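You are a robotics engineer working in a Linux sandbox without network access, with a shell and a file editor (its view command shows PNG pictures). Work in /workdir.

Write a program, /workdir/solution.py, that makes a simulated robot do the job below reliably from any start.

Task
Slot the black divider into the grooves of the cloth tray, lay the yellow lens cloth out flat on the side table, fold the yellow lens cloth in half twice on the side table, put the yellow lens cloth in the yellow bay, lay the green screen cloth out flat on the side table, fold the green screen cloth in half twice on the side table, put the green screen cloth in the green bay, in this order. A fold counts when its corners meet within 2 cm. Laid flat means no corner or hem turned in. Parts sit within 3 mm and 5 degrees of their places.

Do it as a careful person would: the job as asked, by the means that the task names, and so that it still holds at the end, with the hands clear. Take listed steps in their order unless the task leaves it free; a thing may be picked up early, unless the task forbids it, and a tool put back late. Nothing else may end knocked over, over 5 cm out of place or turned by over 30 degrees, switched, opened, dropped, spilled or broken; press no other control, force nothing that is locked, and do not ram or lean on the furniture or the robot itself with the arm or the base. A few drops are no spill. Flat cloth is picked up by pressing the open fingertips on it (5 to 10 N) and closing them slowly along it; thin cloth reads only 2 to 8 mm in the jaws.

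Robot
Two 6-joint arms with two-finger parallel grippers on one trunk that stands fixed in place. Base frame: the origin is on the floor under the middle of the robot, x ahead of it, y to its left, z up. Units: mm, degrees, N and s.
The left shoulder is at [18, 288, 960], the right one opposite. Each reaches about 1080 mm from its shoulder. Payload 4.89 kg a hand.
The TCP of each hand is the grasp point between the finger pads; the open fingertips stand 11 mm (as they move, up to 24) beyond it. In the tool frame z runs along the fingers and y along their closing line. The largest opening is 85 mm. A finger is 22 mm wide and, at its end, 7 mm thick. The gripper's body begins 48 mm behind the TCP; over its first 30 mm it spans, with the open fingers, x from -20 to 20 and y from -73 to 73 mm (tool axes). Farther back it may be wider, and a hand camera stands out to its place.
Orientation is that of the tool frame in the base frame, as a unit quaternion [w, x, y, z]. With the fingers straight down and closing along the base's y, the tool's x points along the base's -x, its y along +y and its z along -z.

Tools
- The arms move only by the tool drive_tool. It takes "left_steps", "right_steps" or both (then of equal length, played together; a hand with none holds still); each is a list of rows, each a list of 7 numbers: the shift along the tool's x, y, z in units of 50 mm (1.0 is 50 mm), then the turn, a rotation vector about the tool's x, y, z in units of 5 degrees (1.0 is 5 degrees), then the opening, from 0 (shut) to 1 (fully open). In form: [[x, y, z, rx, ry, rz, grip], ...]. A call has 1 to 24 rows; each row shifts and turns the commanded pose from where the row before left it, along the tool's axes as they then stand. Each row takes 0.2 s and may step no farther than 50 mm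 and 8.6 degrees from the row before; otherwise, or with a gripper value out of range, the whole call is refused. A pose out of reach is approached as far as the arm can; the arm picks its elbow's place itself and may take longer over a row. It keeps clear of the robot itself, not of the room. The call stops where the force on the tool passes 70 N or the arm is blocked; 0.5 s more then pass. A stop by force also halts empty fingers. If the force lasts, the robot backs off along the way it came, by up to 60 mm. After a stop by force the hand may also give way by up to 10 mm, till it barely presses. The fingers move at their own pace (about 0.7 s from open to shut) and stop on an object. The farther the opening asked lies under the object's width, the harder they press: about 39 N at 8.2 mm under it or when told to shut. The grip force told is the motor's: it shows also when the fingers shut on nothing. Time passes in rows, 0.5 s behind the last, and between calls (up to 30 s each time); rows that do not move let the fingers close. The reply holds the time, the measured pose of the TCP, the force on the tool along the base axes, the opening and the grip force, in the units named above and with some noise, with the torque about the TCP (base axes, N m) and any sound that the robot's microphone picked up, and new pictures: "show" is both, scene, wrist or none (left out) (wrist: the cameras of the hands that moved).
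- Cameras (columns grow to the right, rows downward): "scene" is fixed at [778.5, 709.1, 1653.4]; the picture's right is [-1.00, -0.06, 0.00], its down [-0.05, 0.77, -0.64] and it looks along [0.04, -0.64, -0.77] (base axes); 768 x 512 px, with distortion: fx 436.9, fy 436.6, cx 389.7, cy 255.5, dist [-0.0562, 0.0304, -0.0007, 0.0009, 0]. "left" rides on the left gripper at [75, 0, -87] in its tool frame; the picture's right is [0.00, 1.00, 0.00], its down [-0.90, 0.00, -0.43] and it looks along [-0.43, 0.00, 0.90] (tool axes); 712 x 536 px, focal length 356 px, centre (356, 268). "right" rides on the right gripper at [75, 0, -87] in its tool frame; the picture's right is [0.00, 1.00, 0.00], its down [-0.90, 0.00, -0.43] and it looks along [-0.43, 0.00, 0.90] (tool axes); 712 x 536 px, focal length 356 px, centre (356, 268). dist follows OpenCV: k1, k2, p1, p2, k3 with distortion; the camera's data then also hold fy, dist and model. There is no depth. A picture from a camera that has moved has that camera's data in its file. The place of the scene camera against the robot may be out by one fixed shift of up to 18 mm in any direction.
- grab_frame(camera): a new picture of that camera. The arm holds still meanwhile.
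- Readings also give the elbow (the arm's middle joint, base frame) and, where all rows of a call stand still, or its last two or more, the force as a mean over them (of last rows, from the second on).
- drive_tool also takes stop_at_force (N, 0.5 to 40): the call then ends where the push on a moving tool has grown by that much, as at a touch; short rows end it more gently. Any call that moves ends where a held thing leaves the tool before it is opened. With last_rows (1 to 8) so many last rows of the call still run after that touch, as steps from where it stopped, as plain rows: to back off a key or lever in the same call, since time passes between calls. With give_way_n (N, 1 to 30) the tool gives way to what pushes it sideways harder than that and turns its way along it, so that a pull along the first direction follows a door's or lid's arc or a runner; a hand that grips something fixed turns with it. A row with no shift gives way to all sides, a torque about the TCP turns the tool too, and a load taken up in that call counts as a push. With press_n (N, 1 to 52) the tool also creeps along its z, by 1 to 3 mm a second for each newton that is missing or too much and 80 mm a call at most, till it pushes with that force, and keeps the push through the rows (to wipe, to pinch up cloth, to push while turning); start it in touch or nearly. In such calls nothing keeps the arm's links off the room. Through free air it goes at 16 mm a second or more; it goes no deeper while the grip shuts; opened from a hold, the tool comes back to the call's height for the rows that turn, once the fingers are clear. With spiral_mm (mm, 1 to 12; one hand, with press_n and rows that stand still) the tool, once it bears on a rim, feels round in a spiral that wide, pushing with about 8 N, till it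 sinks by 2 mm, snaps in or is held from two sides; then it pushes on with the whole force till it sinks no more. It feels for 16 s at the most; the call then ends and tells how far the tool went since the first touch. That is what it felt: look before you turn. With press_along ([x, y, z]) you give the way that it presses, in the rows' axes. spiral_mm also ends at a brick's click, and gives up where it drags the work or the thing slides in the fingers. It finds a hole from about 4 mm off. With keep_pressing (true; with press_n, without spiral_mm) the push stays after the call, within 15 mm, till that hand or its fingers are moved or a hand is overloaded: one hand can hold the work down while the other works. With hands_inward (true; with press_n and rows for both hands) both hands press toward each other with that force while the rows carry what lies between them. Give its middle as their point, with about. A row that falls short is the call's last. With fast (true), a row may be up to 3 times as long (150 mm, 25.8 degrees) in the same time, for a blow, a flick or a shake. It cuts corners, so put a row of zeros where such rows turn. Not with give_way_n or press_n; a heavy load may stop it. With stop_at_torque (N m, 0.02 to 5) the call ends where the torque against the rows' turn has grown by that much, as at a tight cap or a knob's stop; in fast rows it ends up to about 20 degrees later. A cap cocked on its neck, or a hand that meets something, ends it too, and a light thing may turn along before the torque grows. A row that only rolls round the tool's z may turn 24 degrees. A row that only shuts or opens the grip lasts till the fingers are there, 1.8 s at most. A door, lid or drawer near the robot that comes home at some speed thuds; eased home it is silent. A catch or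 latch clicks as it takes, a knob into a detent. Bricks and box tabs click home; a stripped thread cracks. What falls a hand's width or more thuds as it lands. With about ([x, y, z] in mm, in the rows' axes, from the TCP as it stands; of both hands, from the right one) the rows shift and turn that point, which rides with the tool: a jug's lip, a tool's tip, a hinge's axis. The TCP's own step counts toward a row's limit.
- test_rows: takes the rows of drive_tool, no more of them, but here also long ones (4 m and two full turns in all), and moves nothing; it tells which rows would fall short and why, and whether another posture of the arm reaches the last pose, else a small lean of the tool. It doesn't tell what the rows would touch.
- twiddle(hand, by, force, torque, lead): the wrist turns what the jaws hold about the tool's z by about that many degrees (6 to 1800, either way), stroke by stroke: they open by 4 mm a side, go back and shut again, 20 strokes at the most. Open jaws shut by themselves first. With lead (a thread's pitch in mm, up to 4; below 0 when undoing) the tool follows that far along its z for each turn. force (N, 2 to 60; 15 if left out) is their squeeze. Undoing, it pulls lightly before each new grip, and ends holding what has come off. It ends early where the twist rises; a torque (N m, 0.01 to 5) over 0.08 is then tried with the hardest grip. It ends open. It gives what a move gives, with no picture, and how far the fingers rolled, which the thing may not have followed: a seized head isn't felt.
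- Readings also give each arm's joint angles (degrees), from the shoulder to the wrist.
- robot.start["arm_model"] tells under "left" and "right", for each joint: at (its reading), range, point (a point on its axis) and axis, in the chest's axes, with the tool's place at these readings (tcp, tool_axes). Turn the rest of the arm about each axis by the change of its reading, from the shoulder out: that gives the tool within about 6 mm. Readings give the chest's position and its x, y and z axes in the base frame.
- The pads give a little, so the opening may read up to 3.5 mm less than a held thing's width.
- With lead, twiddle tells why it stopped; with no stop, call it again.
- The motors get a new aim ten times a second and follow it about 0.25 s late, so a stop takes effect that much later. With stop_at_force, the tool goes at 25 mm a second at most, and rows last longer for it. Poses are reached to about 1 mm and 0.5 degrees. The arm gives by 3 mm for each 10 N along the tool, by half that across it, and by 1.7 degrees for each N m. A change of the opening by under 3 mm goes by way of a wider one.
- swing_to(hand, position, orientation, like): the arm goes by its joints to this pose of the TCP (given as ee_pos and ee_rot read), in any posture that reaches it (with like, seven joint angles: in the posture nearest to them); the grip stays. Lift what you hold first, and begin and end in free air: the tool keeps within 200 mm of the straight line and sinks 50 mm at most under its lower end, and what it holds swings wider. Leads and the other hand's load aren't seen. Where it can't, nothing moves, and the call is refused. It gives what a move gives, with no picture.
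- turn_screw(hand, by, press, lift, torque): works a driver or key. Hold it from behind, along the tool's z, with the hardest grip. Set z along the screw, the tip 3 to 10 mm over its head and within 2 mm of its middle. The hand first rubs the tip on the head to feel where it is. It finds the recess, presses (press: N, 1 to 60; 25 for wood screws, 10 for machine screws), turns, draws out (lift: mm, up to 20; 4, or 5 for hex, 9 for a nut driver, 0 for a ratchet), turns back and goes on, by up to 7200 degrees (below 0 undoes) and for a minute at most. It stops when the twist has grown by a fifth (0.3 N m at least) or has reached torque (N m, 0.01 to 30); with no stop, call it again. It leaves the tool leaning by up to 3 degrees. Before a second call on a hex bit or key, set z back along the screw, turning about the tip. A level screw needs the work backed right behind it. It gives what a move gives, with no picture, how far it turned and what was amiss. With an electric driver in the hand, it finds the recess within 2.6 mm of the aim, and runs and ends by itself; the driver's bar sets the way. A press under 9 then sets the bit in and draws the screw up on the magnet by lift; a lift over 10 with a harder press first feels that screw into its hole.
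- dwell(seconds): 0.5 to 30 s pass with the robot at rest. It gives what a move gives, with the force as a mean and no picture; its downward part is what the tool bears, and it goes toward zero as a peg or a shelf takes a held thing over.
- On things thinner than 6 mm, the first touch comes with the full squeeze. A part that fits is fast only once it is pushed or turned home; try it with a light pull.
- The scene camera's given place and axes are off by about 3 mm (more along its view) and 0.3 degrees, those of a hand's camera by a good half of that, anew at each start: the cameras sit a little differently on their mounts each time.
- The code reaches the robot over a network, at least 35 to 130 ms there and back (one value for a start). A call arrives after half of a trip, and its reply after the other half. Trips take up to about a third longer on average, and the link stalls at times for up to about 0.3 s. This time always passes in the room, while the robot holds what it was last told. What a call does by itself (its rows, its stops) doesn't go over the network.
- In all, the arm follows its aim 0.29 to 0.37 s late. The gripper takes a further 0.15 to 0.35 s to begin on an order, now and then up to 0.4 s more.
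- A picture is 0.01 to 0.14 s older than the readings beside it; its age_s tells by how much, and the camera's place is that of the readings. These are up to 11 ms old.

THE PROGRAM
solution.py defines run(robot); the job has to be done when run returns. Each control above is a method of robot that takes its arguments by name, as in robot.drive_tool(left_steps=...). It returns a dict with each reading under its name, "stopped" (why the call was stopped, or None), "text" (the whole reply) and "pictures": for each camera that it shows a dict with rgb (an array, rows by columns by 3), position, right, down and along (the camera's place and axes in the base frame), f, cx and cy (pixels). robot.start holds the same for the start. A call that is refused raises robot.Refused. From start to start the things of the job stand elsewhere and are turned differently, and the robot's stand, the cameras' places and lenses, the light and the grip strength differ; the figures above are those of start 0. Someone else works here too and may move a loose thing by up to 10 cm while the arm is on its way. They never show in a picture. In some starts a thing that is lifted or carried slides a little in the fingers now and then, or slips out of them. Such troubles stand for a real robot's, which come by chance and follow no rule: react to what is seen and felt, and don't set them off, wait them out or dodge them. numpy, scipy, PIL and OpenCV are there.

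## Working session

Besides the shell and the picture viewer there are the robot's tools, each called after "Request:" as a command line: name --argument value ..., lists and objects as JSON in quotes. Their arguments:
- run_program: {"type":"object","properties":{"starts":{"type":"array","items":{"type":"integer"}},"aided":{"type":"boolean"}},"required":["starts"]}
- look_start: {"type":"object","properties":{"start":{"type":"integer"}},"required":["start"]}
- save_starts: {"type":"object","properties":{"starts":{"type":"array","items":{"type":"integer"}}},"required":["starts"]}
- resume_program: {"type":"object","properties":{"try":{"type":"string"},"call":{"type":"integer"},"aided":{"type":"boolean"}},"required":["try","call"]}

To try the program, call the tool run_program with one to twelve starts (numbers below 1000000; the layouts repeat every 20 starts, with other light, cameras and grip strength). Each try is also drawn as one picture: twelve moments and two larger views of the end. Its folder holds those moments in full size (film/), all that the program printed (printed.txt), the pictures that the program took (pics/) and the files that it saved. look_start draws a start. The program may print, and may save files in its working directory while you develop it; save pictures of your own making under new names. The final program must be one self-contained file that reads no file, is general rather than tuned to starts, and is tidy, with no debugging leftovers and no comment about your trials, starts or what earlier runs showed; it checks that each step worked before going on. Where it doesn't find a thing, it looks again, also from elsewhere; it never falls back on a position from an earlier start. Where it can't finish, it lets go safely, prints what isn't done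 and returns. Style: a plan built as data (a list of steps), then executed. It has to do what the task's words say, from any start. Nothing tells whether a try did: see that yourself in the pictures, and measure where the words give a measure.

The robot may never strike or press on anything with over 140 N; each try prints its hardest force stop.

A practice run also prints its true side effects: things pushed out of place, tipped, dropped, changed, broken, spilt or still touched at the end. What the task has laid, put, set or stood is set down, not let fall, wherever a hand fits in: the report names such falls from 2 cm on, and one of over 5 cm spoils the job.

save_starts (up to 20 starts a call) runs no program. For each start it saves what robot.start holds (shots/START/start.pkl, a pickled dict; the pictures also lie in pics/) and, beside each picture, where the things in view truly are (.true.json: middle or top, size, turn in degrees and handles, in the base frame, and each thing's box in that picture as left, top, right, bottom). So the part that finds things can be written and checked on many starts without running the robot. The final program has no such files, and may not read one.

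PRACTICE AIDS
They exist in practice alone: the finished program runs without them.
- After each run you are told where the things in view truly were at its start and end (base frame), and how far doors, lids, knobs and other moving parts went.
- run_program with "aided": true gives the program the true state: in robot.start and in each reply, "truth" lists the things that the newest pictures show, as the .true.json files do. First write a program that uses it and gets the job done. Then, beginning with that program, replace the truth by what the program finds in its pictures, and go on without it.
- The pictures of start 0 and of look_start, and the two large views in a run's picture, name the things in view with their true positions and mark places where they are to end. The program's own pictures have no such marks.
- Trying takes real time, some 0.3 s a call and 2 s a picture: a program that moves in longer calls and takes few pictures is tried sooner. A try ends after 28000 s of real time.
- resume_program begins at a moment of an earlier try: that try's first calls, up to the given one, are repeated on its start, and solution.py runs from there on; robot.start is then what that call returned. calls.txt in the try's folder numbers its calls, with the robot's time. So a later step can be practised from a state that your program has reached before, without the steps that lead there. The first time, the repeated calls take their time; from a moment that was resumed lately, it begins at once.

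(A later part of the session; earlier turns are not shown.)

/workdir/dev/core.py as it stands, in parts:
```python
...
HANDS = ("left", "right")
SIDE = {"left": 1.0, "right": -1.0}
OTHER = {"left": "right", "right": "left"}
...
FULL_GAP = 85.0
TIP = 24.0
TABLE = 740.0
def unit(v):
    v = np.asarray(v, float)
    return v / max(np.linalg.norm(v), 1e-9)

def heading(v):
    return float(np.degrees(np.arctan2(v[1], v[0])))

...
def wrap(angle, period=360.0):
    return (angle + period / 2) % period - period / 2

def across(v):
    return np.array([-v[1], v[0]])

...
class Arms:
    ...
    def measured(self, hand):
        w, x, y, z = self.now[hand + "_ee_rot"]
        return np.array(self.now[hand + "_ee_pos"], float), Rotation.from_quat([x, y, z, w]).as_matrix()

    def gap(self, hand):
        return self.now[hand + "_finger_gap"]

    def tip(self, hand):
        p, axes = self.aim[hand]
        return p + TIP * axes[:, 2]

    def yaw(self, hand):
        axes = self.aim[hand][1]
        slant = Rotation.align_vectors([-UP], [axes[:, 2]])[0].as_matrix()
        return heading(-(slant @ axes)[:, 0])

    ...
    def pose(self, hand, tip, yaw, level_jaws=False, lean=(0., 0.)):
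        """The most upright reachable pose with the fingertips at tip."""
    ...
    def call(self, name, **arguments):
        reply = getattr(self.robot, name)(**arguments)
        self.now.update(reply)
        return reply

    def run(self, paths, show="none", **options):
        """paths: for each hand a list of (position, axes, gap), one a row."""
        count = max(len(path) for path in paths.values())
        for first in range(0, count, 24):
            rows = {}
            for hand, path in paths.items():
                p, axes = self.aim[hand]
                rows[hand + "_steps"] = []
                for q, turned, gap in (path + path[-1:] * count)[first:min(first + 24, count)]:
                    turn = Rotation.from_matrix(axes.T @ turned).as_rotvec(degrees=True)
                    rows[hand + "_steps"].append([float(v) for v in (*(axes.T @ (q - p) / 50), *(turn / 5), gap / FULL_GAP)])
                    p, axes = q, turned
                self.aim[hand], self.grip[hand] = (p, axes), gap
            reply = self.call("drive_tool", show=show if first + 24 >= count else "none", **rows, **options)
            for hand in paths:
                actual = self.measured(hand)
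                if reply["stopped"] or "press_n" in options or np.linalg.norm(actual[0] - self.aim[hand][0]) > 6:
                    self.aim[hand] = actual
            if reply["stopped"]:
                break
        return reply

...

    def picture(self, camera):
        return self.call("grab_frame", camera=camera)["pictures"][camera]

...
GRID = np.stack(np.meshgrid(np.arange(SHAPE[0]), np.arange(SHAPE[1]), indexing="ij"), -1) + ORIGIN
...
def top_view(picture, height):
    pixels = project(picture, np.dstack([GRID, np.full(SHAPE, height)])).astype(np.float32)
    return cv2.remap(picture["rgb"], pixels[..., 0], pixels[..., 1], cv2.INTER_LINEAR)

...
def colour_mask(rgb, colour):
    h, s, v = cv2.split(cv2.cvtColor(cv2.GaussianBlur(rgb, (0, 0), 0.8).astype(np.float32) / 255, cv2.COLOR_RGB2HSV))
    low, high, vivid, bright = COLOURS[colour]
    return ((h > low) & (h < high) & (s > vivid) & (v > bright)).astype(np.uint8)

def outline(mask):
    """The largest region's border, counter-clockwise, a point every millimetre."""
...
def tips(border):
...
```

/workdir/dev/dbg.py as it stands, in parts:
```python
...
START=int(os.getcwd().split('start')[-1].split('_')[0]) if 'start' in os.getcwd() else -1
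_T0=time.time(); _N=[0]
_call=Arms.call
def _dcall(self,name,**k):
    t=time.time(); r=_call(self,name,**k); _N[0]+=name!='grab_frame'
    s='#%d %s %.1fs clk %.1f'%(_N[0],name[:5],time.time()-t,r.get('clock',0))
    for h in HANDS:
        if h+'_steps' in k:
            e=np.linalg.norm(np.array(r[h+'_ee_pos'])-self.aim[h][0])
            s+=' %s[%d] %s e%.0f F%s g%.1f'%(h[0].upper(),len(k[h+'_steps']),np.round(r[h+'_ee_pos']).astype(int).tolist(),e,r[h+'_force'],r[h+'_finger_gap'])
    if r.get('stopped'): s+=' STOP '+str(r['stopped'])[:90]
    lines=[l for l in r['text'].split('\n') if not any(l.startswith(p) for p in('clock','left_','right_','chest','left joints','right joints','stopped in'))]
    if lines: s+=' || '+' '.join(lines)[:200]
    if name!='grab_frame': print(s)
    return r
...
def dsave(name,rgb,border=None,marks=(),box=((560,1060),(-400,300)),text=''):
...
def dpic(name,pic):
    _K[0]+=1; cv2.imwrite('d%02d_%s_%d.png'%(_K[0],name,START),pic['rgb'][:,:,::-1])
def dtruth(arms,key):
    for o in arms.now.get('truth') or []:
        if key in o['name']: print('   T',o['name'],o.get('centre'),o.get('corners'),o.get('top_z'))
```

View /workdir/dev/g.png

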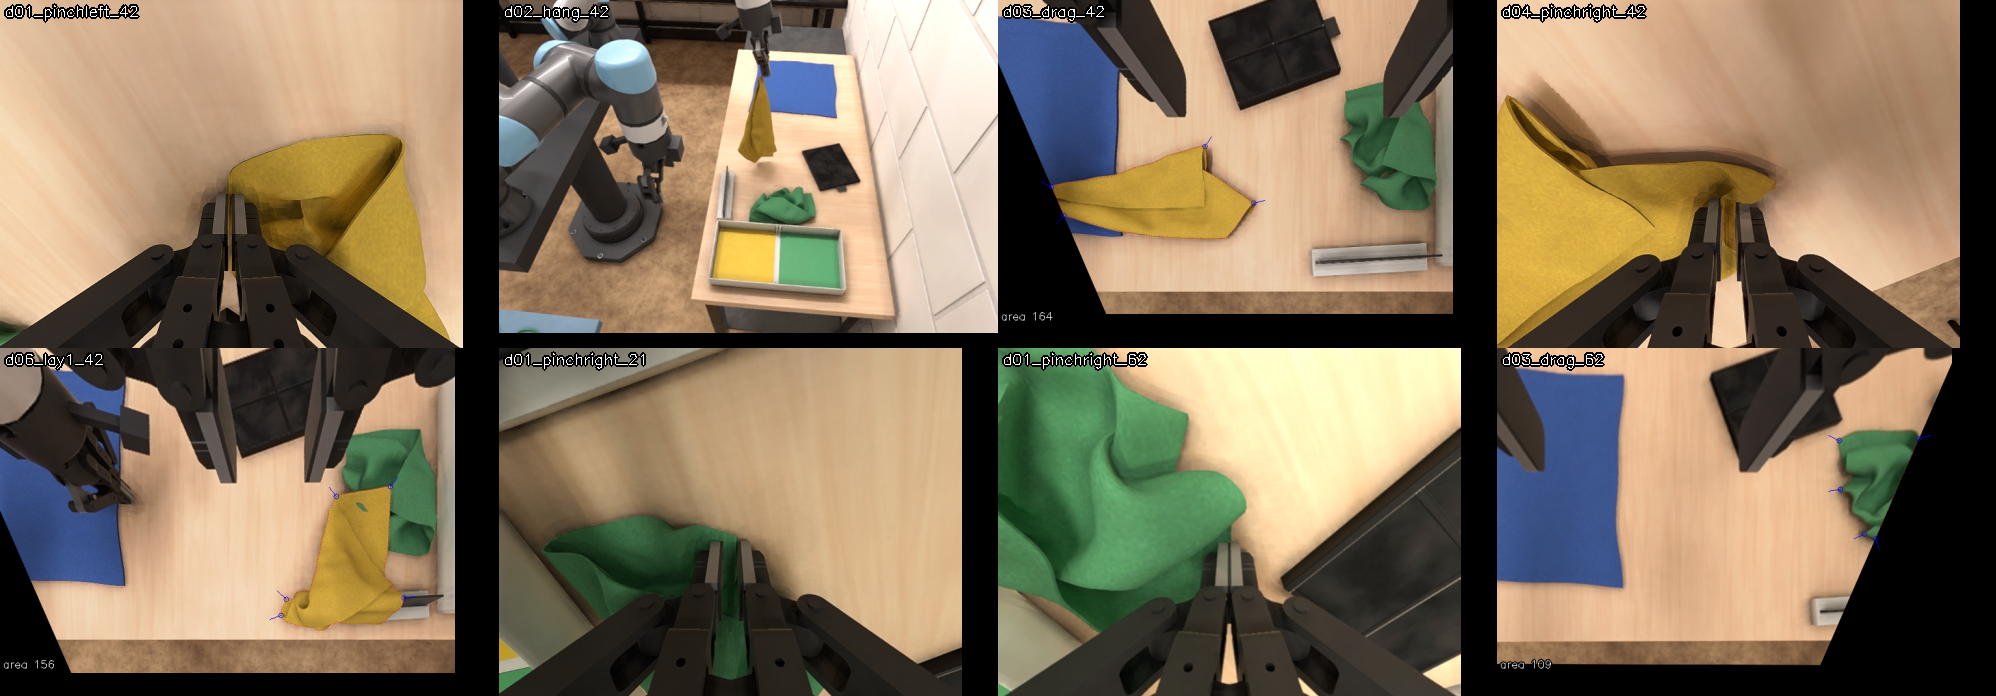

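```bash
cd /workdir; python3 - <<'E'
s=open('dev/core.py').read()
a=s.index('    def run(self, paths'); b=s.index('    def picture(self')
s=s[:a]+'''    def drive(self, rows, **options):
        count = max(len(steps) for steps in rows.values())
        show = options.pop("show", "none")
        for first in range(0, count, 24):
            reply = self.call("drive_tool", show=show if first + 24 >= count else "none", **options,
                              **{h + "_steps": steps[first:first + 24] for h, steps in rows.items()})
            if reply["stopped"]:
                break
        for hand, steps in rows.items():
            self.grip[hand] = steps[-1][6] * FULL_GAP
        return reply

    def move(self, *stages, step=40.0, turn=8.0, rest=0, gaps=None, **options):
        """Each stage maps hands to poses; the hands pass through the stages together and ease into the last."""
        hands = [h for h in HANDS if any(h in stage for stage in stages)]
        at = {h: self.measured(h) for h in hands}
        grip = {h: (gaps or {}).get(h, self.grip[h]) / FULL_GAP for h in hands}
        rows = {h: [] for h in hands}
        for stage in stages:
            goal = {h: stage.get(h, at[h]) for h in hands}
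            turns = {h: Rotation.from_matrix(at[h][1].T @ goal[h][1]).as_rotvec(degrees=True) for h in hands}
            length = max(np.linalg.norm(goal[h][0] - at[h][0]) for h in hands)
            count = int(np.ceil(max(length / step, max(np.linalg.norm(t) for t in turns.values()) / turn, 0.01)))
            shares = [1.0] * count + ([0.3] if stage is stages[-1] and length / count > 12 else [])
            for h in hands:
                axes = at[h][1]
                for share in np.array(shares) / sum(shares):
                    shift = axes.T @ (goal[h][0] - at[h][0]) * share
                    rows[h].append([float(v) for v in (*shift / 50, *turns[h] * share / 5, grip[h])])
                    axes = axes @ Rotation.from_rotvec(turns[h] * share, degrees=True).as_matrix()
            at = goal
        self.aim.update(at)
        return self.drive({h: rows[h] + [[0.0] * 6 + [grip[h]]] * rest for h in hands}, **options)

    def fingers(self, gaps, **options):
        return self.drive({h: [[0.0] * 6 + [float(g) / FULL_GAP] for g in np.atleast_1d(gap)] for h, gap in gaps.items()}, **options)

'''+s[b:]
s=s.replace("        p, axes = self.aim[hand]\n        return p + TIP","        p, axes = self.measured(hand)\n        return p + TIP").replace("axes = self.aim[hand][1]\n        slant","axes = self.measured(hand)[1]\n        slant")
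open('dev/core.py','w').write(s)
s=open('dev/dbg.py').read()
s=s.replace("_T0=time.time()","import builtins\n_LOG=open('log.txt','a',buffering=1) if START>=0 else sys.stdout\ndef print(*a,**k): builtins.print(*a,file=_LOG)\ndef say(*a): builtins.print(*a); print(*a)\n_T0=time.time()")
s=s.replace("str(r['stopped'])[:90]","str(r['stopped'])[11:60]")
open('dev/dbg.py','w').write(s)
E
cat > dev/exp2.py <<'E'

class Lost(Exception): pass
YC=-38; XN=630
SIZE={'yellow':250,'green':260}
def hold(arms,xyz,yaws): 
    r={h:arms.pose(h,xyz[h],yaws[h]) for h in xyz}
    if any(v is None for v in r.values()): raise Lost('reach')
    return r
def yaw_for(n,want): return want+wrap(heading(n)-90-want,180)
def shape(arms,pics,colour,name):
    views=[top_view(p,TABLE+1) for p in pics]; m=np.min([colour_mask(v,colour) for v in views],0); m[GRID[...,1]<-375]=0
    b=outline(m)
    if b is None: raise Lost('unseen')
    t=tips(b); side=np.sqrt(cv2.contourArea(b.astype('f4')))
    dsave(name,np.mean(views,0).astype('u1'),b,[(k['at'],k['out'],(255,0,0)) for k in t],text='side %.0f'%side)
    print('  view',name,'side %.0f'%side,[(np.round(k['at']).astype(int).tolist(),int(k['near']),int(k['far'])) for k in t]); dtruth(arms,colour+(' l' if colour=='yellow' else ' s'))
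    return b,t,side
def look(arms,colour,name,c=(755,YC)):
    P={h:arms.pose(h,[min(c[0]-15,760),c[1]+SIDE[h]*125,TABLE+340],0) for h in HANDS}
    r=arms.move(P,show='wrist',gaps={h:60 for h in HANDS})
    return shape(arms,[r['pictures'][h] for h in HANDS],colour,name)
def carry(arms,hands,*st,**k):
    r=arms.move(*st,**k)
    if any(arms.gap(h)<0.6 for h in hands) or (r['stopped'] and 'left the tool' in r['stopped']): raise Lost('slip %s'%[(h,arms.gap(h)) for h in hands])
    return r
def pinch(arms,spots,op=36,bite=6,force=7,tag=''):
    poses={}
    for h,(q,n,yaw) in spots.items():
        c=q+n*(bite-op/2)
        poses[h]=[arms.pose(h,[*c,TABLE+z],yaw,True) for z in (70,4)]
        if any(p is None for p in poses[h]): raise Lost('reach')
    arms.move({h:p[0] for h,p in poses.items()},{h:p[1] for h,p in poses.items()},gaps={h:op for h in spots})
    arms.fingers({h:[op]*3 for h in spots},press_n=force)
    r=arms.fingers({h:[op*.7,op*.4,op*.15,0] for h in spots},press_n=force,show='wrist')
    for h in r['pictures']: dpic('pinch'+h[0]+tag,r['pictures'][h])
    g0={h:arms.gap(h) for h in spots}
    arms.move({h:(arms.measured(h)[0]+[0,0,35],arms.measured(h)[1]) for h in spots},step=10)
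    say('PINCH',tag,[(h[0],g0[h],arms.gap(h)) for h in spots])
    if any(arms.gap(h)<0.6 for h in spots): raise Lost('missed')
def stretch_lay(arms,L,xfar=None,yaws=None,known=None):
    t={h:arms.tip(h) for h in HANDS}; d=max(np.linalg.norm((t['left']-t['right']))-15,150); d=min(d,L-55) if known is None else known
    rot=wrap(90-heading(t['left']-t['right']))
    if yaws is None: yaws={h:arms.yaw(h)+rot for h in HANDS}; yaws={h:90+180*np.clip(round((y-90)/180),-1,0) for h,y in yaws.items()}
    yc=YC
    at=lambda x,z,d:hold(arms,{h:[x,yc+SIDE[h]*d/2,TABLE+z] for h in HANDS},yaws)
    carry(arms,HANDS,at(690,L+30,d),step=30)
    if known is None:
        r=carry(arms,HANDS,at(690,L+30,1.45*L),step=2.5,stop_at_force=2.0)
        t={h:arms.tip(h) for h in HANDS}; d=np.linalg.norm(t['left']-t['right']); say('  taut at %.0f'%d)
        d-=4; yc=min(yc,90-d/2)
    if xfar is None: xfar=XN+L-18 if d<L else 830
    carry(arms,HANDS,at(590,L+30,d),at(590,110,d),at(xfar-70,35,d),at(xfar,5,d),step=22)
    return d
def leave(arms,hands,sweep=(0,0),op=30):
    arms.fingers({h:[op] for h in hands})
    st=[{h:(arms.measured(h)[0]+[sweep[0],SIDE[h]*sweep[1],z],arms.measured(h)[1]) for h in hands} for z in (2,70)]
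    arms.move(*st,step=15)
def cornerness(k): return abs(k['far']-90)+0.7*max(0,k['near']-105)
def pair(b,t,L):
    best=None
    for i,p in enumerate(t):
        for q in t[:i]:
            d=np.linalg.norm(p['at']-q['at']); u=unit(q['at']-p['at'])
            cost=cornerness(p)+cornerness(q)+abs(d-L)+(p['at'][0]+q['at'][0]-1300)*0.03
            if abs(d-L)<0.12*L and max(cornerness(p),cornerness(q))<30 and max(h@u for h in p['hems'])>0.9 and max(-h@u for h in q['hems'])>0.9 and abs(u[1])>0.5 and max(p['at'][0],q['at'][0])<850 and (best is None or cost<best[0]): best=(cost,p,q)
    if best: return dict(zip(HANDS,sorted(best[1:],key=lambda k:-k['at'][1])))
def open_up(arms,colour,t,b,op,bite):
    L=SIZE[colour]
    def free(k): return cornerness(k)+max(0,k['at'][0]-830)*0.15+(100 if k['at'][1]>95 else 0)+(100 if k['at'][1]<-340 else 0)+np.random.rand()*8
    k=min(t,key=free); h='left' if k['at'][1]>-90 else 'right'; o=OTHER[h]; s=SIDE[h]
    arms.move({o:arms.pose(o,[640,SIDE[o]*330+YC,TABLE+280],0)})
    pinch(arms,{h:(k['at'],k['out'],yaw_for(k['out'],0))},op,bite,tag='heap')
    H=1.42*L-25; y0=-130 if h=='left' else 70
    P=lambda x,y,z:{h:arms.pose(h,[x,y,TABLE+z],0)}
    carry(arms,[h],{h:arms.pose(h,[*arms.tip(h)[:2],TABLE+150],arms.yaw(h))},P(750,y0,H+30),step=30,rest=2)
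    carry(arms,[h],P(750,y0+s*30,H-35),P(750,y0+s*150,H-90),P(750,y0+s*(H-30),110),step=20)
    r=arms.move({o:arms.pose(o,[740,y0+s*10,TABLE+260],0)},show='wrist')
    b,t,_=shape(arms,[r['pictures'][o]],colour,'drag')
    A=arms.tip(h)[:2]; i=np.argmax(np.linalg.norm(b-A,axis=1)); N=len(b)
    far=[k for k in t if np.linalg.norm(k['at']-b[i])<25]
    q,n=(far[0]['at'],far[0]['out']) if far else (b[i],unit(b[i]-A))
    pinch(arms,{o:(q,n,yaw_for(n,0))},op,bite,tag='tip')
    d=stretch_lay(arms,L)
    if d>L-15:
        leave(arms,[o]); r=arms.move({o:arms.pose(o,[740,YC+SIDE[o]*80,TABLE+280],0)},show='wrist')
        b,t,_=shape(arms,[r['pictures'][o]],colour,'lay1')
        k=min(t,key=lambda k:k['at'][0]+cornerness(k))
        pinch(arms,{o:(k['at'],k['out'],yaw_for(k['out'],-SIDE[o]*45))},op,bite,tag='apex')
        stretch_lay(arms,L)
    leave(arms,HANDS,(20,0))
VAR=[('bis',36,6),('bis',50,8),('hem',36,6),('hem',50,-8),('bis',55,-8),('side',40,6),('hem',50,10),('bis',30,4)]
def relay(arms,P,L,var,sweep):
    kind,op,bite=var; u=unit(P['left']['at']-P['right']['at']); spots={}
    for h,k in P.items():
        n=across(u)*np.sign(across(u)@k['out'])
        if kind=='bis': spots[h]=(k['at'],k['out'],yaw_for(k['out'],-SIDE[h]*45))
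        if kind=='hem': spots[h]=(k['at']-SIDE[h]*u*13,n,yaw_for(n,-SIDE[h]*90))
        if kind=='side': spots[h]=(k['at']-n*13,SIDE[h]*u,yaw_for(u,0))
    pinch(arms,spots,op,bite,tag='%s%d_%d'%var)
    stretch_lay(arms,L,yaws={h:-SIDE[h]*90 for h in HANDS})
    leave(arms,HANDS,sweep)
def find(arms,name):
    for o in arms.now.get('truth') or []:
        if o['name']==name: return o
def prelude(arms,colour):
    st=find(arms,'divider stand') or find(arms,'black divider'); x,y,_=st['centre']; yaw=st['yaw']
    arms.move({'left':arms.pose('left',[x,y,860],yaw,True)},{'left':arms.pose('left',[x,y,743],yaw,True)},gaps={'left':68}); arms.fingers({'left':[30]})
    arms.move({'left':arms.pose('left',[x,y,820],yaw,True)},{'left':arms.pose('left',[650,330,820],-90)},{'left':arms.pose('left',[650,330,744],-90)},step=30); arms.fingers({'left':[68]})
    arms.move({'left':arms.pose('left',[650,330,900],-90)})
    if colour=='green':
        arms.move({'left':arms.pose('left',[870,20,850],-30,True)},{'left':arms.pose('left',[870,20,750],-30,True)},gaps={'left':85})
        arms.fingers({'left':[0]}); arms.move(hold(arms,{'left':[850,20,950]},{'left':-30}),hold(arms,{'left':[850,380,950]},{'left':0}),hold(arms,{'left':[850,380,790]},{'left':0})); arms.fingers({'left':[85]})
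        arms.move(hold(arms,{'left':[700,300,1000]},{'left':0}))
def run(robot):
    arms=Arms(robot); v=START-100; np.random.seed(START)
    colour='yellow' if v%2==0 else 'green'; L=SIZE[colour]; prelude(arms,colour); nv=v
    c=(800,0) if colour=='yellow' else (800,-200)
    while time.time()-_T0<1000:
        try:
            b,t,side=look(arms,colour,'look',c); c=(755,YC)
            P=pair(b,t,L)
            if P: 
                sweep=(20,0) if nv%3==0 else ((0,0) if nv%3==1 else (15,15)); say('RELAY',VAR[nv%8],sweep,'side before %.0f'%side); nv+=1; relay(arms,P,L,VAR[(nv-1)%8],sweep)
            else: open_up(arms,colour,t,b,*[(36,6),(50,8),(44,4),(60,6)][v//2%4])
        except Lost as e:
            say('LOST',e)
            t={h:arms.tip(h) for h in HANDS}; held=[h for h in HANDS if 0.6<arms.gap(h)<15]
            if len(held)==1:
                h=held[0]; arms.move({OTHER[h]:arms.pose(OTHER[h],[640,-SIDE[h]*330+YC,TABLE+280],0)},gaps={OTHER[h]:60})
                if t[h][2]>TABLE+60: arms.move({h:arms.pose(h,[700,t[h][1],TABLE+330],arms.yaw(h))},{h:arms.pose(h,[760,YC-SIDE[h]*60,TABLE+330],arms.yaw(h))},{h:arms.pose(h,[760,YC+SIDE[h]*90,TABLE+25],arms.yaw(h))},step=30)
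            leave(arms,HANDS)
    look(arms,colour,'end')
    say('real',time.time()-_T0)
E
cat dev/core.py dev/dbg.py dev/exp2.py > solution.py; python3 -c "import solution"; sed -i 's/^def say(\*a): builtins.print(\*a); print(\*a)/def say(*a): print(*a)/' dev/dbg.py; cat dev/core.py dev/dbg.py dev/exp2.py > solution.py
```

```text
(no output)
```

Request:
run_program --starts '[100,101,102,103,104,105,106,107]' --aided true

```text
start 100: the program ran to its end; ended at 341 s after 126 calls; force stops 0; side effects: none; picture: runs/007_start100/film.png
truly, at the start (base frame, mm): black divider middle [698.0, -177.0, 767.0], turned -90.0 degrees; yellow lens cloth middle [875.0, 17.0, 759.0]; side table top [860.0, -35.0, 740.0], turned 0.0 degrees; yellow bay top [734.0, -455.0, 744.0], turned -90.0 degrees; green screen cloth middle [827.0, -300.0, 757.0]; green bay top [905.0, -455.0, 744.0], turned -90.0 degrees; cloth tray middle [820.0, -455.0, 760.0], turned -90.0 degrees; divider stand middle [698.0, -176.0, 747.0], turned -90.0 degrees
truly, at the end (base frame, mm): black divider middle [658.0, 330.0, 767.0], turned -91.0 degrees; yellow lens cloth middle [816.0, -14.0, 744.0]; side table top [860.0, -35.0, 740.0], turned 0.0 degrees; yellow bay top [734.0, -455.0, 744.0], turned -90.0 degrees; green screen cloth middle [827.0, -300.0, 757.0]; green bay top [905.0, -455.0, 744.0], turned -90.0 degrees; microfibre cloth middle [861.0, 271.0, 743.0]; new carbon filter middle [983.0, -135.0, 745.0], turned 20.0 degrees; divider stand middle [654.0, 331.0, 747.0], turned -91.0 degrees

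start 101: the program ran to its end; ended at 340 s after 113 calls; force stops 0; side effects: none; picture: runs/007_start101/film.png
truly, at the start (base frame, mm): black divider middle [661.0, -270.0, 767.0], turned -90.0 degrees; yellow lens cloth middle [875.0, 17.0, 759.0]; side table top [860.0, -35.0, 740.0], turned 0.0 degrees; yellow bay top [734.0, -455.0, 744.0], turned -90.0 degrees; green screen cloth middle [827.0, -300.0, 757.0]; green bay top [905.0, -455.0, 744.0], turned -90.0 degrees; divider stand middle [661.0, -269.0, 747.0], turned -90.0 degrees; cloth tray middle [820.0, -455.0, 760.0], turned -90.0 degrees
truly, at the end (base frame, mm): black divider middle [651.0, 329.0, 767.0], turned -90.0 degrees; yellow lens cloth middle [861.0, 378.0, 767.0]; side table top [860.0, -35.0, 740.0], turned 0.0 degrees; yellow bay top [734.0, -455.0, 744.0], turned -90.0 degrees; green screen cloth middle [811.0, -66.0, 745.0]; green bay top [905.0, -455.0, 744.0], turned -90.0 degrees; microfibre cloth middle [861.0, 271.0, 743.0]; divider stand middle [651.0, 331.0, 747.0], turned -90.0 degrees; new carbon filter middle [1008.0, -146.0, 745.0], turned 15.0 degrees

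start 102: the program ran to its end; ended at 284 s after 99 calls; force stops 0; side effects: none; picture: runs/007_start102/film.png
truly, at the start (base frame, mm): black divider middle [659.0, -268.0, 767.0], turned -87.0 degrees; yellow lens cloth middle [875.0, 17.0, 759.0]; side table top [860.0, -35.0, 740.0], turned 0.0 degrees; yellow bay top [734.0, -455.0, 744.0], turned -90.0 degrees; green screen cloth middle [827.0, -300.0, 757.0]; green bay top [905.0, -455.0, 744.0], turned -90.0 degrees; divider stand middle [659.0, -267.0, 747.0], turned -87.0 degrees; cloth tray middle [820.0, -455.0, 760.0], turned -90.0 degrees
truly, at the end (base frame, mm): black divider middle [648.0, 329.0, 767.0], turned -89.0 degrees; yellow lens cloth middle [765.0, 3.0, 743.0]; side table top [860.0, -35.0, 740.0], turned 0.0 degrees; yellow bay top [734.0, -455.0, 744.0], turned -90.0 degrees; green screen cloth middle [833.0, -300.0, 756.0]; green bay top [905.0, -455.0, 744.0], turned -90.0 degrees; microfibre cloth middle [861.0, 271.0, 743.0]; new carbon filter middle [981.0, -136.0, 745.0], turned 20.0 degrees; divider stand middle [648.0, 330.0, 747.0], turned -90.0 degrees

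start 103: the program ran to its end; ended at 287 s after 97 calls; force stops 0; side effects: none; picture: runs/007_start103/film.png
truly, at the start (base frame, mm): black divider middle [667.0, -257.0, 767.0], turned -94.0 degrees; yellow lens cloth middle [875.0, 17.0, 759.0]; side table top [860.0, -35.0, 740.0], turned 0.0 degrees; yellow bay top [734.0, -455.0, 744.0], turned -90.0 degrees; green screen cloth middle [827.0, -300.0, 757.0]; green bay top [905.0, -455.0, 744.0], turned -90.0 degrees; divider stand middle [667.0, -256.0, 747.0], turned -94.0 degrees
truly, at the end (base frame, mm): black divider middle [649.0, 329.0, 767.0], turned -90.0 degrees; yellow lens cloth middle [863.0, 381.0, 764.0]; side table top [860.0, -35.0, 740.0], turned 0.0 degrees; yellow bay top [734.0, -455.0, 744.0], turned -90.0 degrees; green screen cloth middle [804.0, -33.0, 746.0]; green bay top [905.0, -455.0, 744.0], turned -90.0 degrees; microfibre cloth middle [861.0, 270.0, 743.0]; new carbon filter middle [981.0, -136.0, 745.0], turned 20.0 degrees; divider stand middle [649.0, 330.0, 747.0], turned -90.0 degrees

start 104: the program ran to its end; ended at 336 s after 109 calls; force stops 0; side effects: none; picture: runs/007_start104/film.png
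truly, at the start (base frame, mm): black divider middle [689.0, -163.0, 767.0], turned -108.0 degrees; yellow lens cloth middle [875.0, 17.0, 759.0]; side table top [860.0, -35.0, 740.0], turned 0.0 degrees; yellow bay top [734.0, -455.0, 744.0], turned -90.0 degrees; green screen cloth middle [827.0, -300.0, 757.0]; green bay top [905.0, -455.0, 744.0], turned -90.0 degrees; divider stand middle [689.0, -161.0, 747.0], turned -108.0 degrees; cloth tray middle [820.0, -455.0, 760.0], turned -90.0 degrees; microfibre cloth middle [861.0, 271.0, 743.0]
truly, at the end (base frame, mm): black divider middle [650.0, 326.0, 767.0], turned -90.0 degrees; yellow lens cloth middle [840.0, -16.0, 748.0]; side table top [860.0, -35.0, 740.0], turned 0.0 degrees; yellow bay top [734.0, -455.0, 744.0], turned -90.0 degrees; green screen cloth middle [844.0, -298.0, 756.0]; green bay top [905.0, -455.0, 744.0], turned -90.0 degrees; microfibre cloth middle [861.0, 271.0, 743.0]; new carbon filter middle [981.0, -136.0, 745.0], turned 20.0 degrees; divider stand middle [649.0, 328.0, 747.0], turned -90.0 degrees

start 105: the program ran to its end; ended at 278 s after 93 calls; force stops 0; side effects: none; picture: runs/007_start105/film.png
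truly, at the start (base frame, mm): black divider middle [731.0, -179.0, 767.0], turned -122.0 degrees; yellow lens cloth middle [875.0, 17.0, 759.0]; side table top [860.0, -35.0, 740.0], turned 0.0 degrees; yellow bay top [734.0, -455.0, 744.0], turned -90.0 degrees; green screen cloth middle [827.0, -300.0, 757.0]; green bay top [905.0, -455.0, 744.0], turned -90.0 degrees; cloth tray middle [820.0, -455.0, 760.0], turned -90.0 degrees; divider stand middle [732.0, -178.0, 747.0], turned -122.0 degrees; microfibre cloth middle [861.0, 271.0, 743.0]
truly, at the end (base frame, mm): black divider middle [650.0, 331.0, 767.0], turned -89.0 degrees; yellow lens cloth middle [727.0, 271.0, 762.0]; side table top [860.0, -35.0, 740.0], turned 0.0 degrees; yellow bay top [734.0, -455.0, 744.0], turned -90.0 degrees; green screen cloth middle [850.0, -20.0, 747.0]; green bay top [905.0, -455.0, 744.0], turned -90.0 degrees; microfibre cloth middle [861.0, 271.0, 743.0]; new carbon filter middle [995.0, -136.0, 745.0], turned 18.0 degrees; divider stand middle [647.0, 333.0, 747.0], turned -89.0 degrees

start 106: the program ran to its end; ended at 281 s after 98 calls; force stops 0; side effects: none; picture: runs/007_start106/film.png
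truly, at the start (base frame, mm): black divider middle [679.0, -207.0, 767.0], turned -89.0 degrees; yellow lens cloth middle [875.0, 17.0, 759.0]; side table top [860.0, -35.0, 740.0], turned 0.0 degrees; yellow bay top [734.0, -455.0, 744.0], turned -90.0 degrees; green screen cloth middle [827.0, -300.0, 757.0]; green bay top [905.0, -455.0, 744.0], turned -90.0 degrees; cloth tray middle [820.0, -455.0, 760.0], turned -90.0 degrees; divider stand middle [679.0, -205.0, 747.0], turned -89.0 degrees
truly, at the end (base frame, mm): black divider middle [650.0, 327.0, 767.0], turned -90.0 degrees; yellow lens cloth middle [798.0, -38.0, 744.0]; side table top [860.0, -35.0, 740.0], turned 0.0 degrees; yellow bay top [734.0, -455.0, 744.0], turned -90.0 degrees; green screen cloth middle [827.0, -300.0, 757.0]; green bay top [905.0, -455.0, 744.0], turned -90.0 degrees; microfibre cloth middle [861.0, 271.0, 743.0]; new carbon filter middle [983.0, -135.0, 745.0], turned 20.0 degrees; divider stand middle [652.0, 328.0, 747.0], turned -90.0 degrees

start 107: the program ran to its end; ended at 301 s after 102 calls; force stops 0; side effects: none; picture: runs/007_start107/film.png
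truly, at the start (base frame, mm): black divider middle [673.0, -267.0, 767.0], turned -85.0 degrees; yellow lens cloth middle [875.0, 17.0, 759.0]; side table top [860.0, -35.0, 740.0], turned 0.0 degrees; yellow bay top [734.0, -455.0, 744.0], turned -90.0 degrees; green screen cloth middle [827.0, -300.0, 757.0]; green bay top [905.0, -455.0, 744.0], turned -90.0 degrees; microfibre cloth middle [861.0, 271.0, 743.0]; cloth tray middle [820.0, -455.0, 760.0], turned -90.0 degrees; divider stand middle [673.0, -266.0, 747.0], turned -85.0 degrees
truly, at the end (base frame, mm): black divider middle [647.0, 328.0, 767.0], turned -91.0 degrees; yellow lens cloth middle [861.0, 397.0, 760.0]; side table top [860.0, -35.0, 740.0], turned 0.0 degrees; yellow bay top [734.0, -455.0, 744.0], turned -90.0 degrees; green screen cloth middle [848.0, -42.0, 749.0]; green bay top [905.0, -455.0, 744.0], turned -90.0 degrees; microfibre cloth middle [861.0, 271.0, 743.0]; new carbon filter middle [994.0, -135.0, 745.0], turned 17.0 degrees; divider stand middle [647.0, 330.0, 747.0], turned -91.0 degrees
```

```bash
cd /workdir; for d in runs/007*; do echo "== $d"; grep -E "^(PINCH|LOST|RELAY|real|  taut)" $d/log.txt | tr '\n' ';' | sed "s/[(')]//g; s/PINCH/P/g"; echo; tail -2 $d/log.txt | head -1| cut -c1-50; done
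```

```text
== runs/007_start100
P heap [l, 2.1, 2.1];P tip [r, 0.0, 0.0];LOST missed;RELAY bis, 36, 6 20, 0 side before 132;P bis36_6 [l, 2.0, 2.0, r, 5.3, 0.2];LOST missed;P heap [r, 0.0, 0.0];LOST missed;P heap [l, 4.5, 2.6];P tip [r, 2.3, 2.3];  taut at 278;P apex [r, 2.4, 2.4];  taut at 211;P heap [r, 1.0, 0.0];LOST missed;P heap [r, 1.9, 1.6];P tip [l, 1.6, 1.6];LOST slip [left, 0.0, right, 1.6];P heap [l, 4.5, 2.5];P tip [r, 2.1, 2.1];  taut at 263;P apex [r, 2.6, 2.6];  taut at 155;real 1187.157668352127;
   T yellow lens cloth [816.0, -14.0, 744.0] [[729
== runs/007_start101
P heap [r, 2.4, 2.4];P tip [l, 2.5, 2.5];  taut at 197;P heap [l, 1.5, 1.5];P tip [r, 4.2, 2.3];  taut at 291;P apex [r, 2.5, 2.5];  taut at 211;RELAY bis, 50, 8 0, 0 side before 226;P bis50_8 [l, 2.7, 1.8, r, 7.5, 2.1];  taut at 215;RELAY hem, 36, 6 15, 15 side before 236;P hem36_6 [l, 4.3, 2.3, r, 2.6, 2.6];  taut at 216;P heap [l, 2.2, 2.2];P tip [r, 5.4, 1.3];  taut at 269;P apex [r, 4.7, 2.7];  taut at 146;real 1292.948858499527;
   T green screen cloth [811.0, -66.0, 745.0] [[86
== runs/007_start102
P heap [l, 7.4, 1.7];P tip [r, 1.7, 1.7];  taut at 280;P apex [r, 2.0, 2.0];  taut at 209;P heap [r, 2.0, 2.0];P tip [l, 3.4, 2.6];  taut at 273;P apex [l, 2.6, 2.6];  taut at 191;P heap [r, 1.6, 1.6];P tip [l, 8.5, 7.7];  taut at 333;P apex [l, 2.3, 2.3];  taut at 232;LOST slip [left, 2.3, right, 0.0];real 1200.226244688034;
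   T yellow lens cloth [765.0, 3.0, 743.0] [[672.0
== runs/007_start103
P heap [r, 3.1, 3.1];LOST reach;P heap [r, 3.7, 3.7];LOST reach;P heap [r, 2.0, 2.0];P tip [l, 7.5, 2.4];  taut at 303;P apex [l, 7.9, 1.9];  taut at 310;P heap [r, 2.3, 2.3];P tip [l, 2.7, 2.7];  taut at 275;P apex [l, 0.2, 0.2];LOST missed;real 1024.8384380340576;
   T green screen cloth [804.0, -33.0, 746.0] [[74
== runs/007_start104
P heap [l, 6.8, 1.9];P tip [r, 8.5, 6.6];  taut at 350;P apex [r, 5.8, 3.4];  taut at 190;P heap [r, 7.3, 1.9];P tip [l, 7.5, 2.5];  taut at 325;P apex [l, 2.5, 2.5];  taut at 208;RELAY bis, 55, -8 0, 0 side before 218;P bis55_-8 [l, 7.8, 2.6, r, 6.4, 3.0];  taut at 161;P heap [r, 2.3, 2.3];P tip [l, 7.3, 1.8];  taut at 279;P apex [l, 2.6, 2.6];  taut at 200;real 1204.6554372310638;
   T yellow lens cloth [840.0, -16.0, 748.0] [[714
== runs/007_start105
P heap [r, 3.7, 3.0];LOST reach;P heap [l, 6.7, 3.0];P tip [r, 4.4, 2.0];  taut at 151;P heap [l, 1.8, 1.8];P tip [r, 2.8, 1.6];LOST slip [left, 1.8, right, 0.2];P heap [r, 6.3, 3.3];P tip [l, 2.4, 2.4];  taut at 276;P apex [l, 2.7, 2.7];  taut at 181;real 1137.4235260486603;
   T green screen cloth [850.0, -20.0, 747.0] [[88
== runs/007_start106
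P heap [l, 4.0, 3.6];LOST reach;P heap [l, 6.4, 5.9];LOST reach;P heap [l, 6.9, 5.3];LOST reach;P heap [l, 3.0, 3.0];P tip [r, 2.7, 2.7];  taut at 205;P heap [l, 2.4, 2.4];P tip [r, 2.6, 2.6];  taut at 250;P apex [r, 1.9, 1.9];  taut at 181;real 1166.7707872390747;
   T yellow lens cloth [798.0, -38.0, 744.0] [[873
== runs/007_start107
P heap [r, 3.5, 3.5];LOST reach;P heap [l, 4.0, 4.0];P tip [r, 2.2, 2.2];  taut at 232;P heap [l, 2.3, 2.3];P tip [r, 3.3, 3.3];  taut at 221;P heap [r, 3.1, 3.1];P tip [l, 8.2, 1.8];  taut at 148;P heap [r, 2.5, 2.5];P tip [l, 3.9, 3.9];  taut at 222;real 1144.1674754619598;
   T green screen cloth [848.0, -42.0, 749.0] [[77
```

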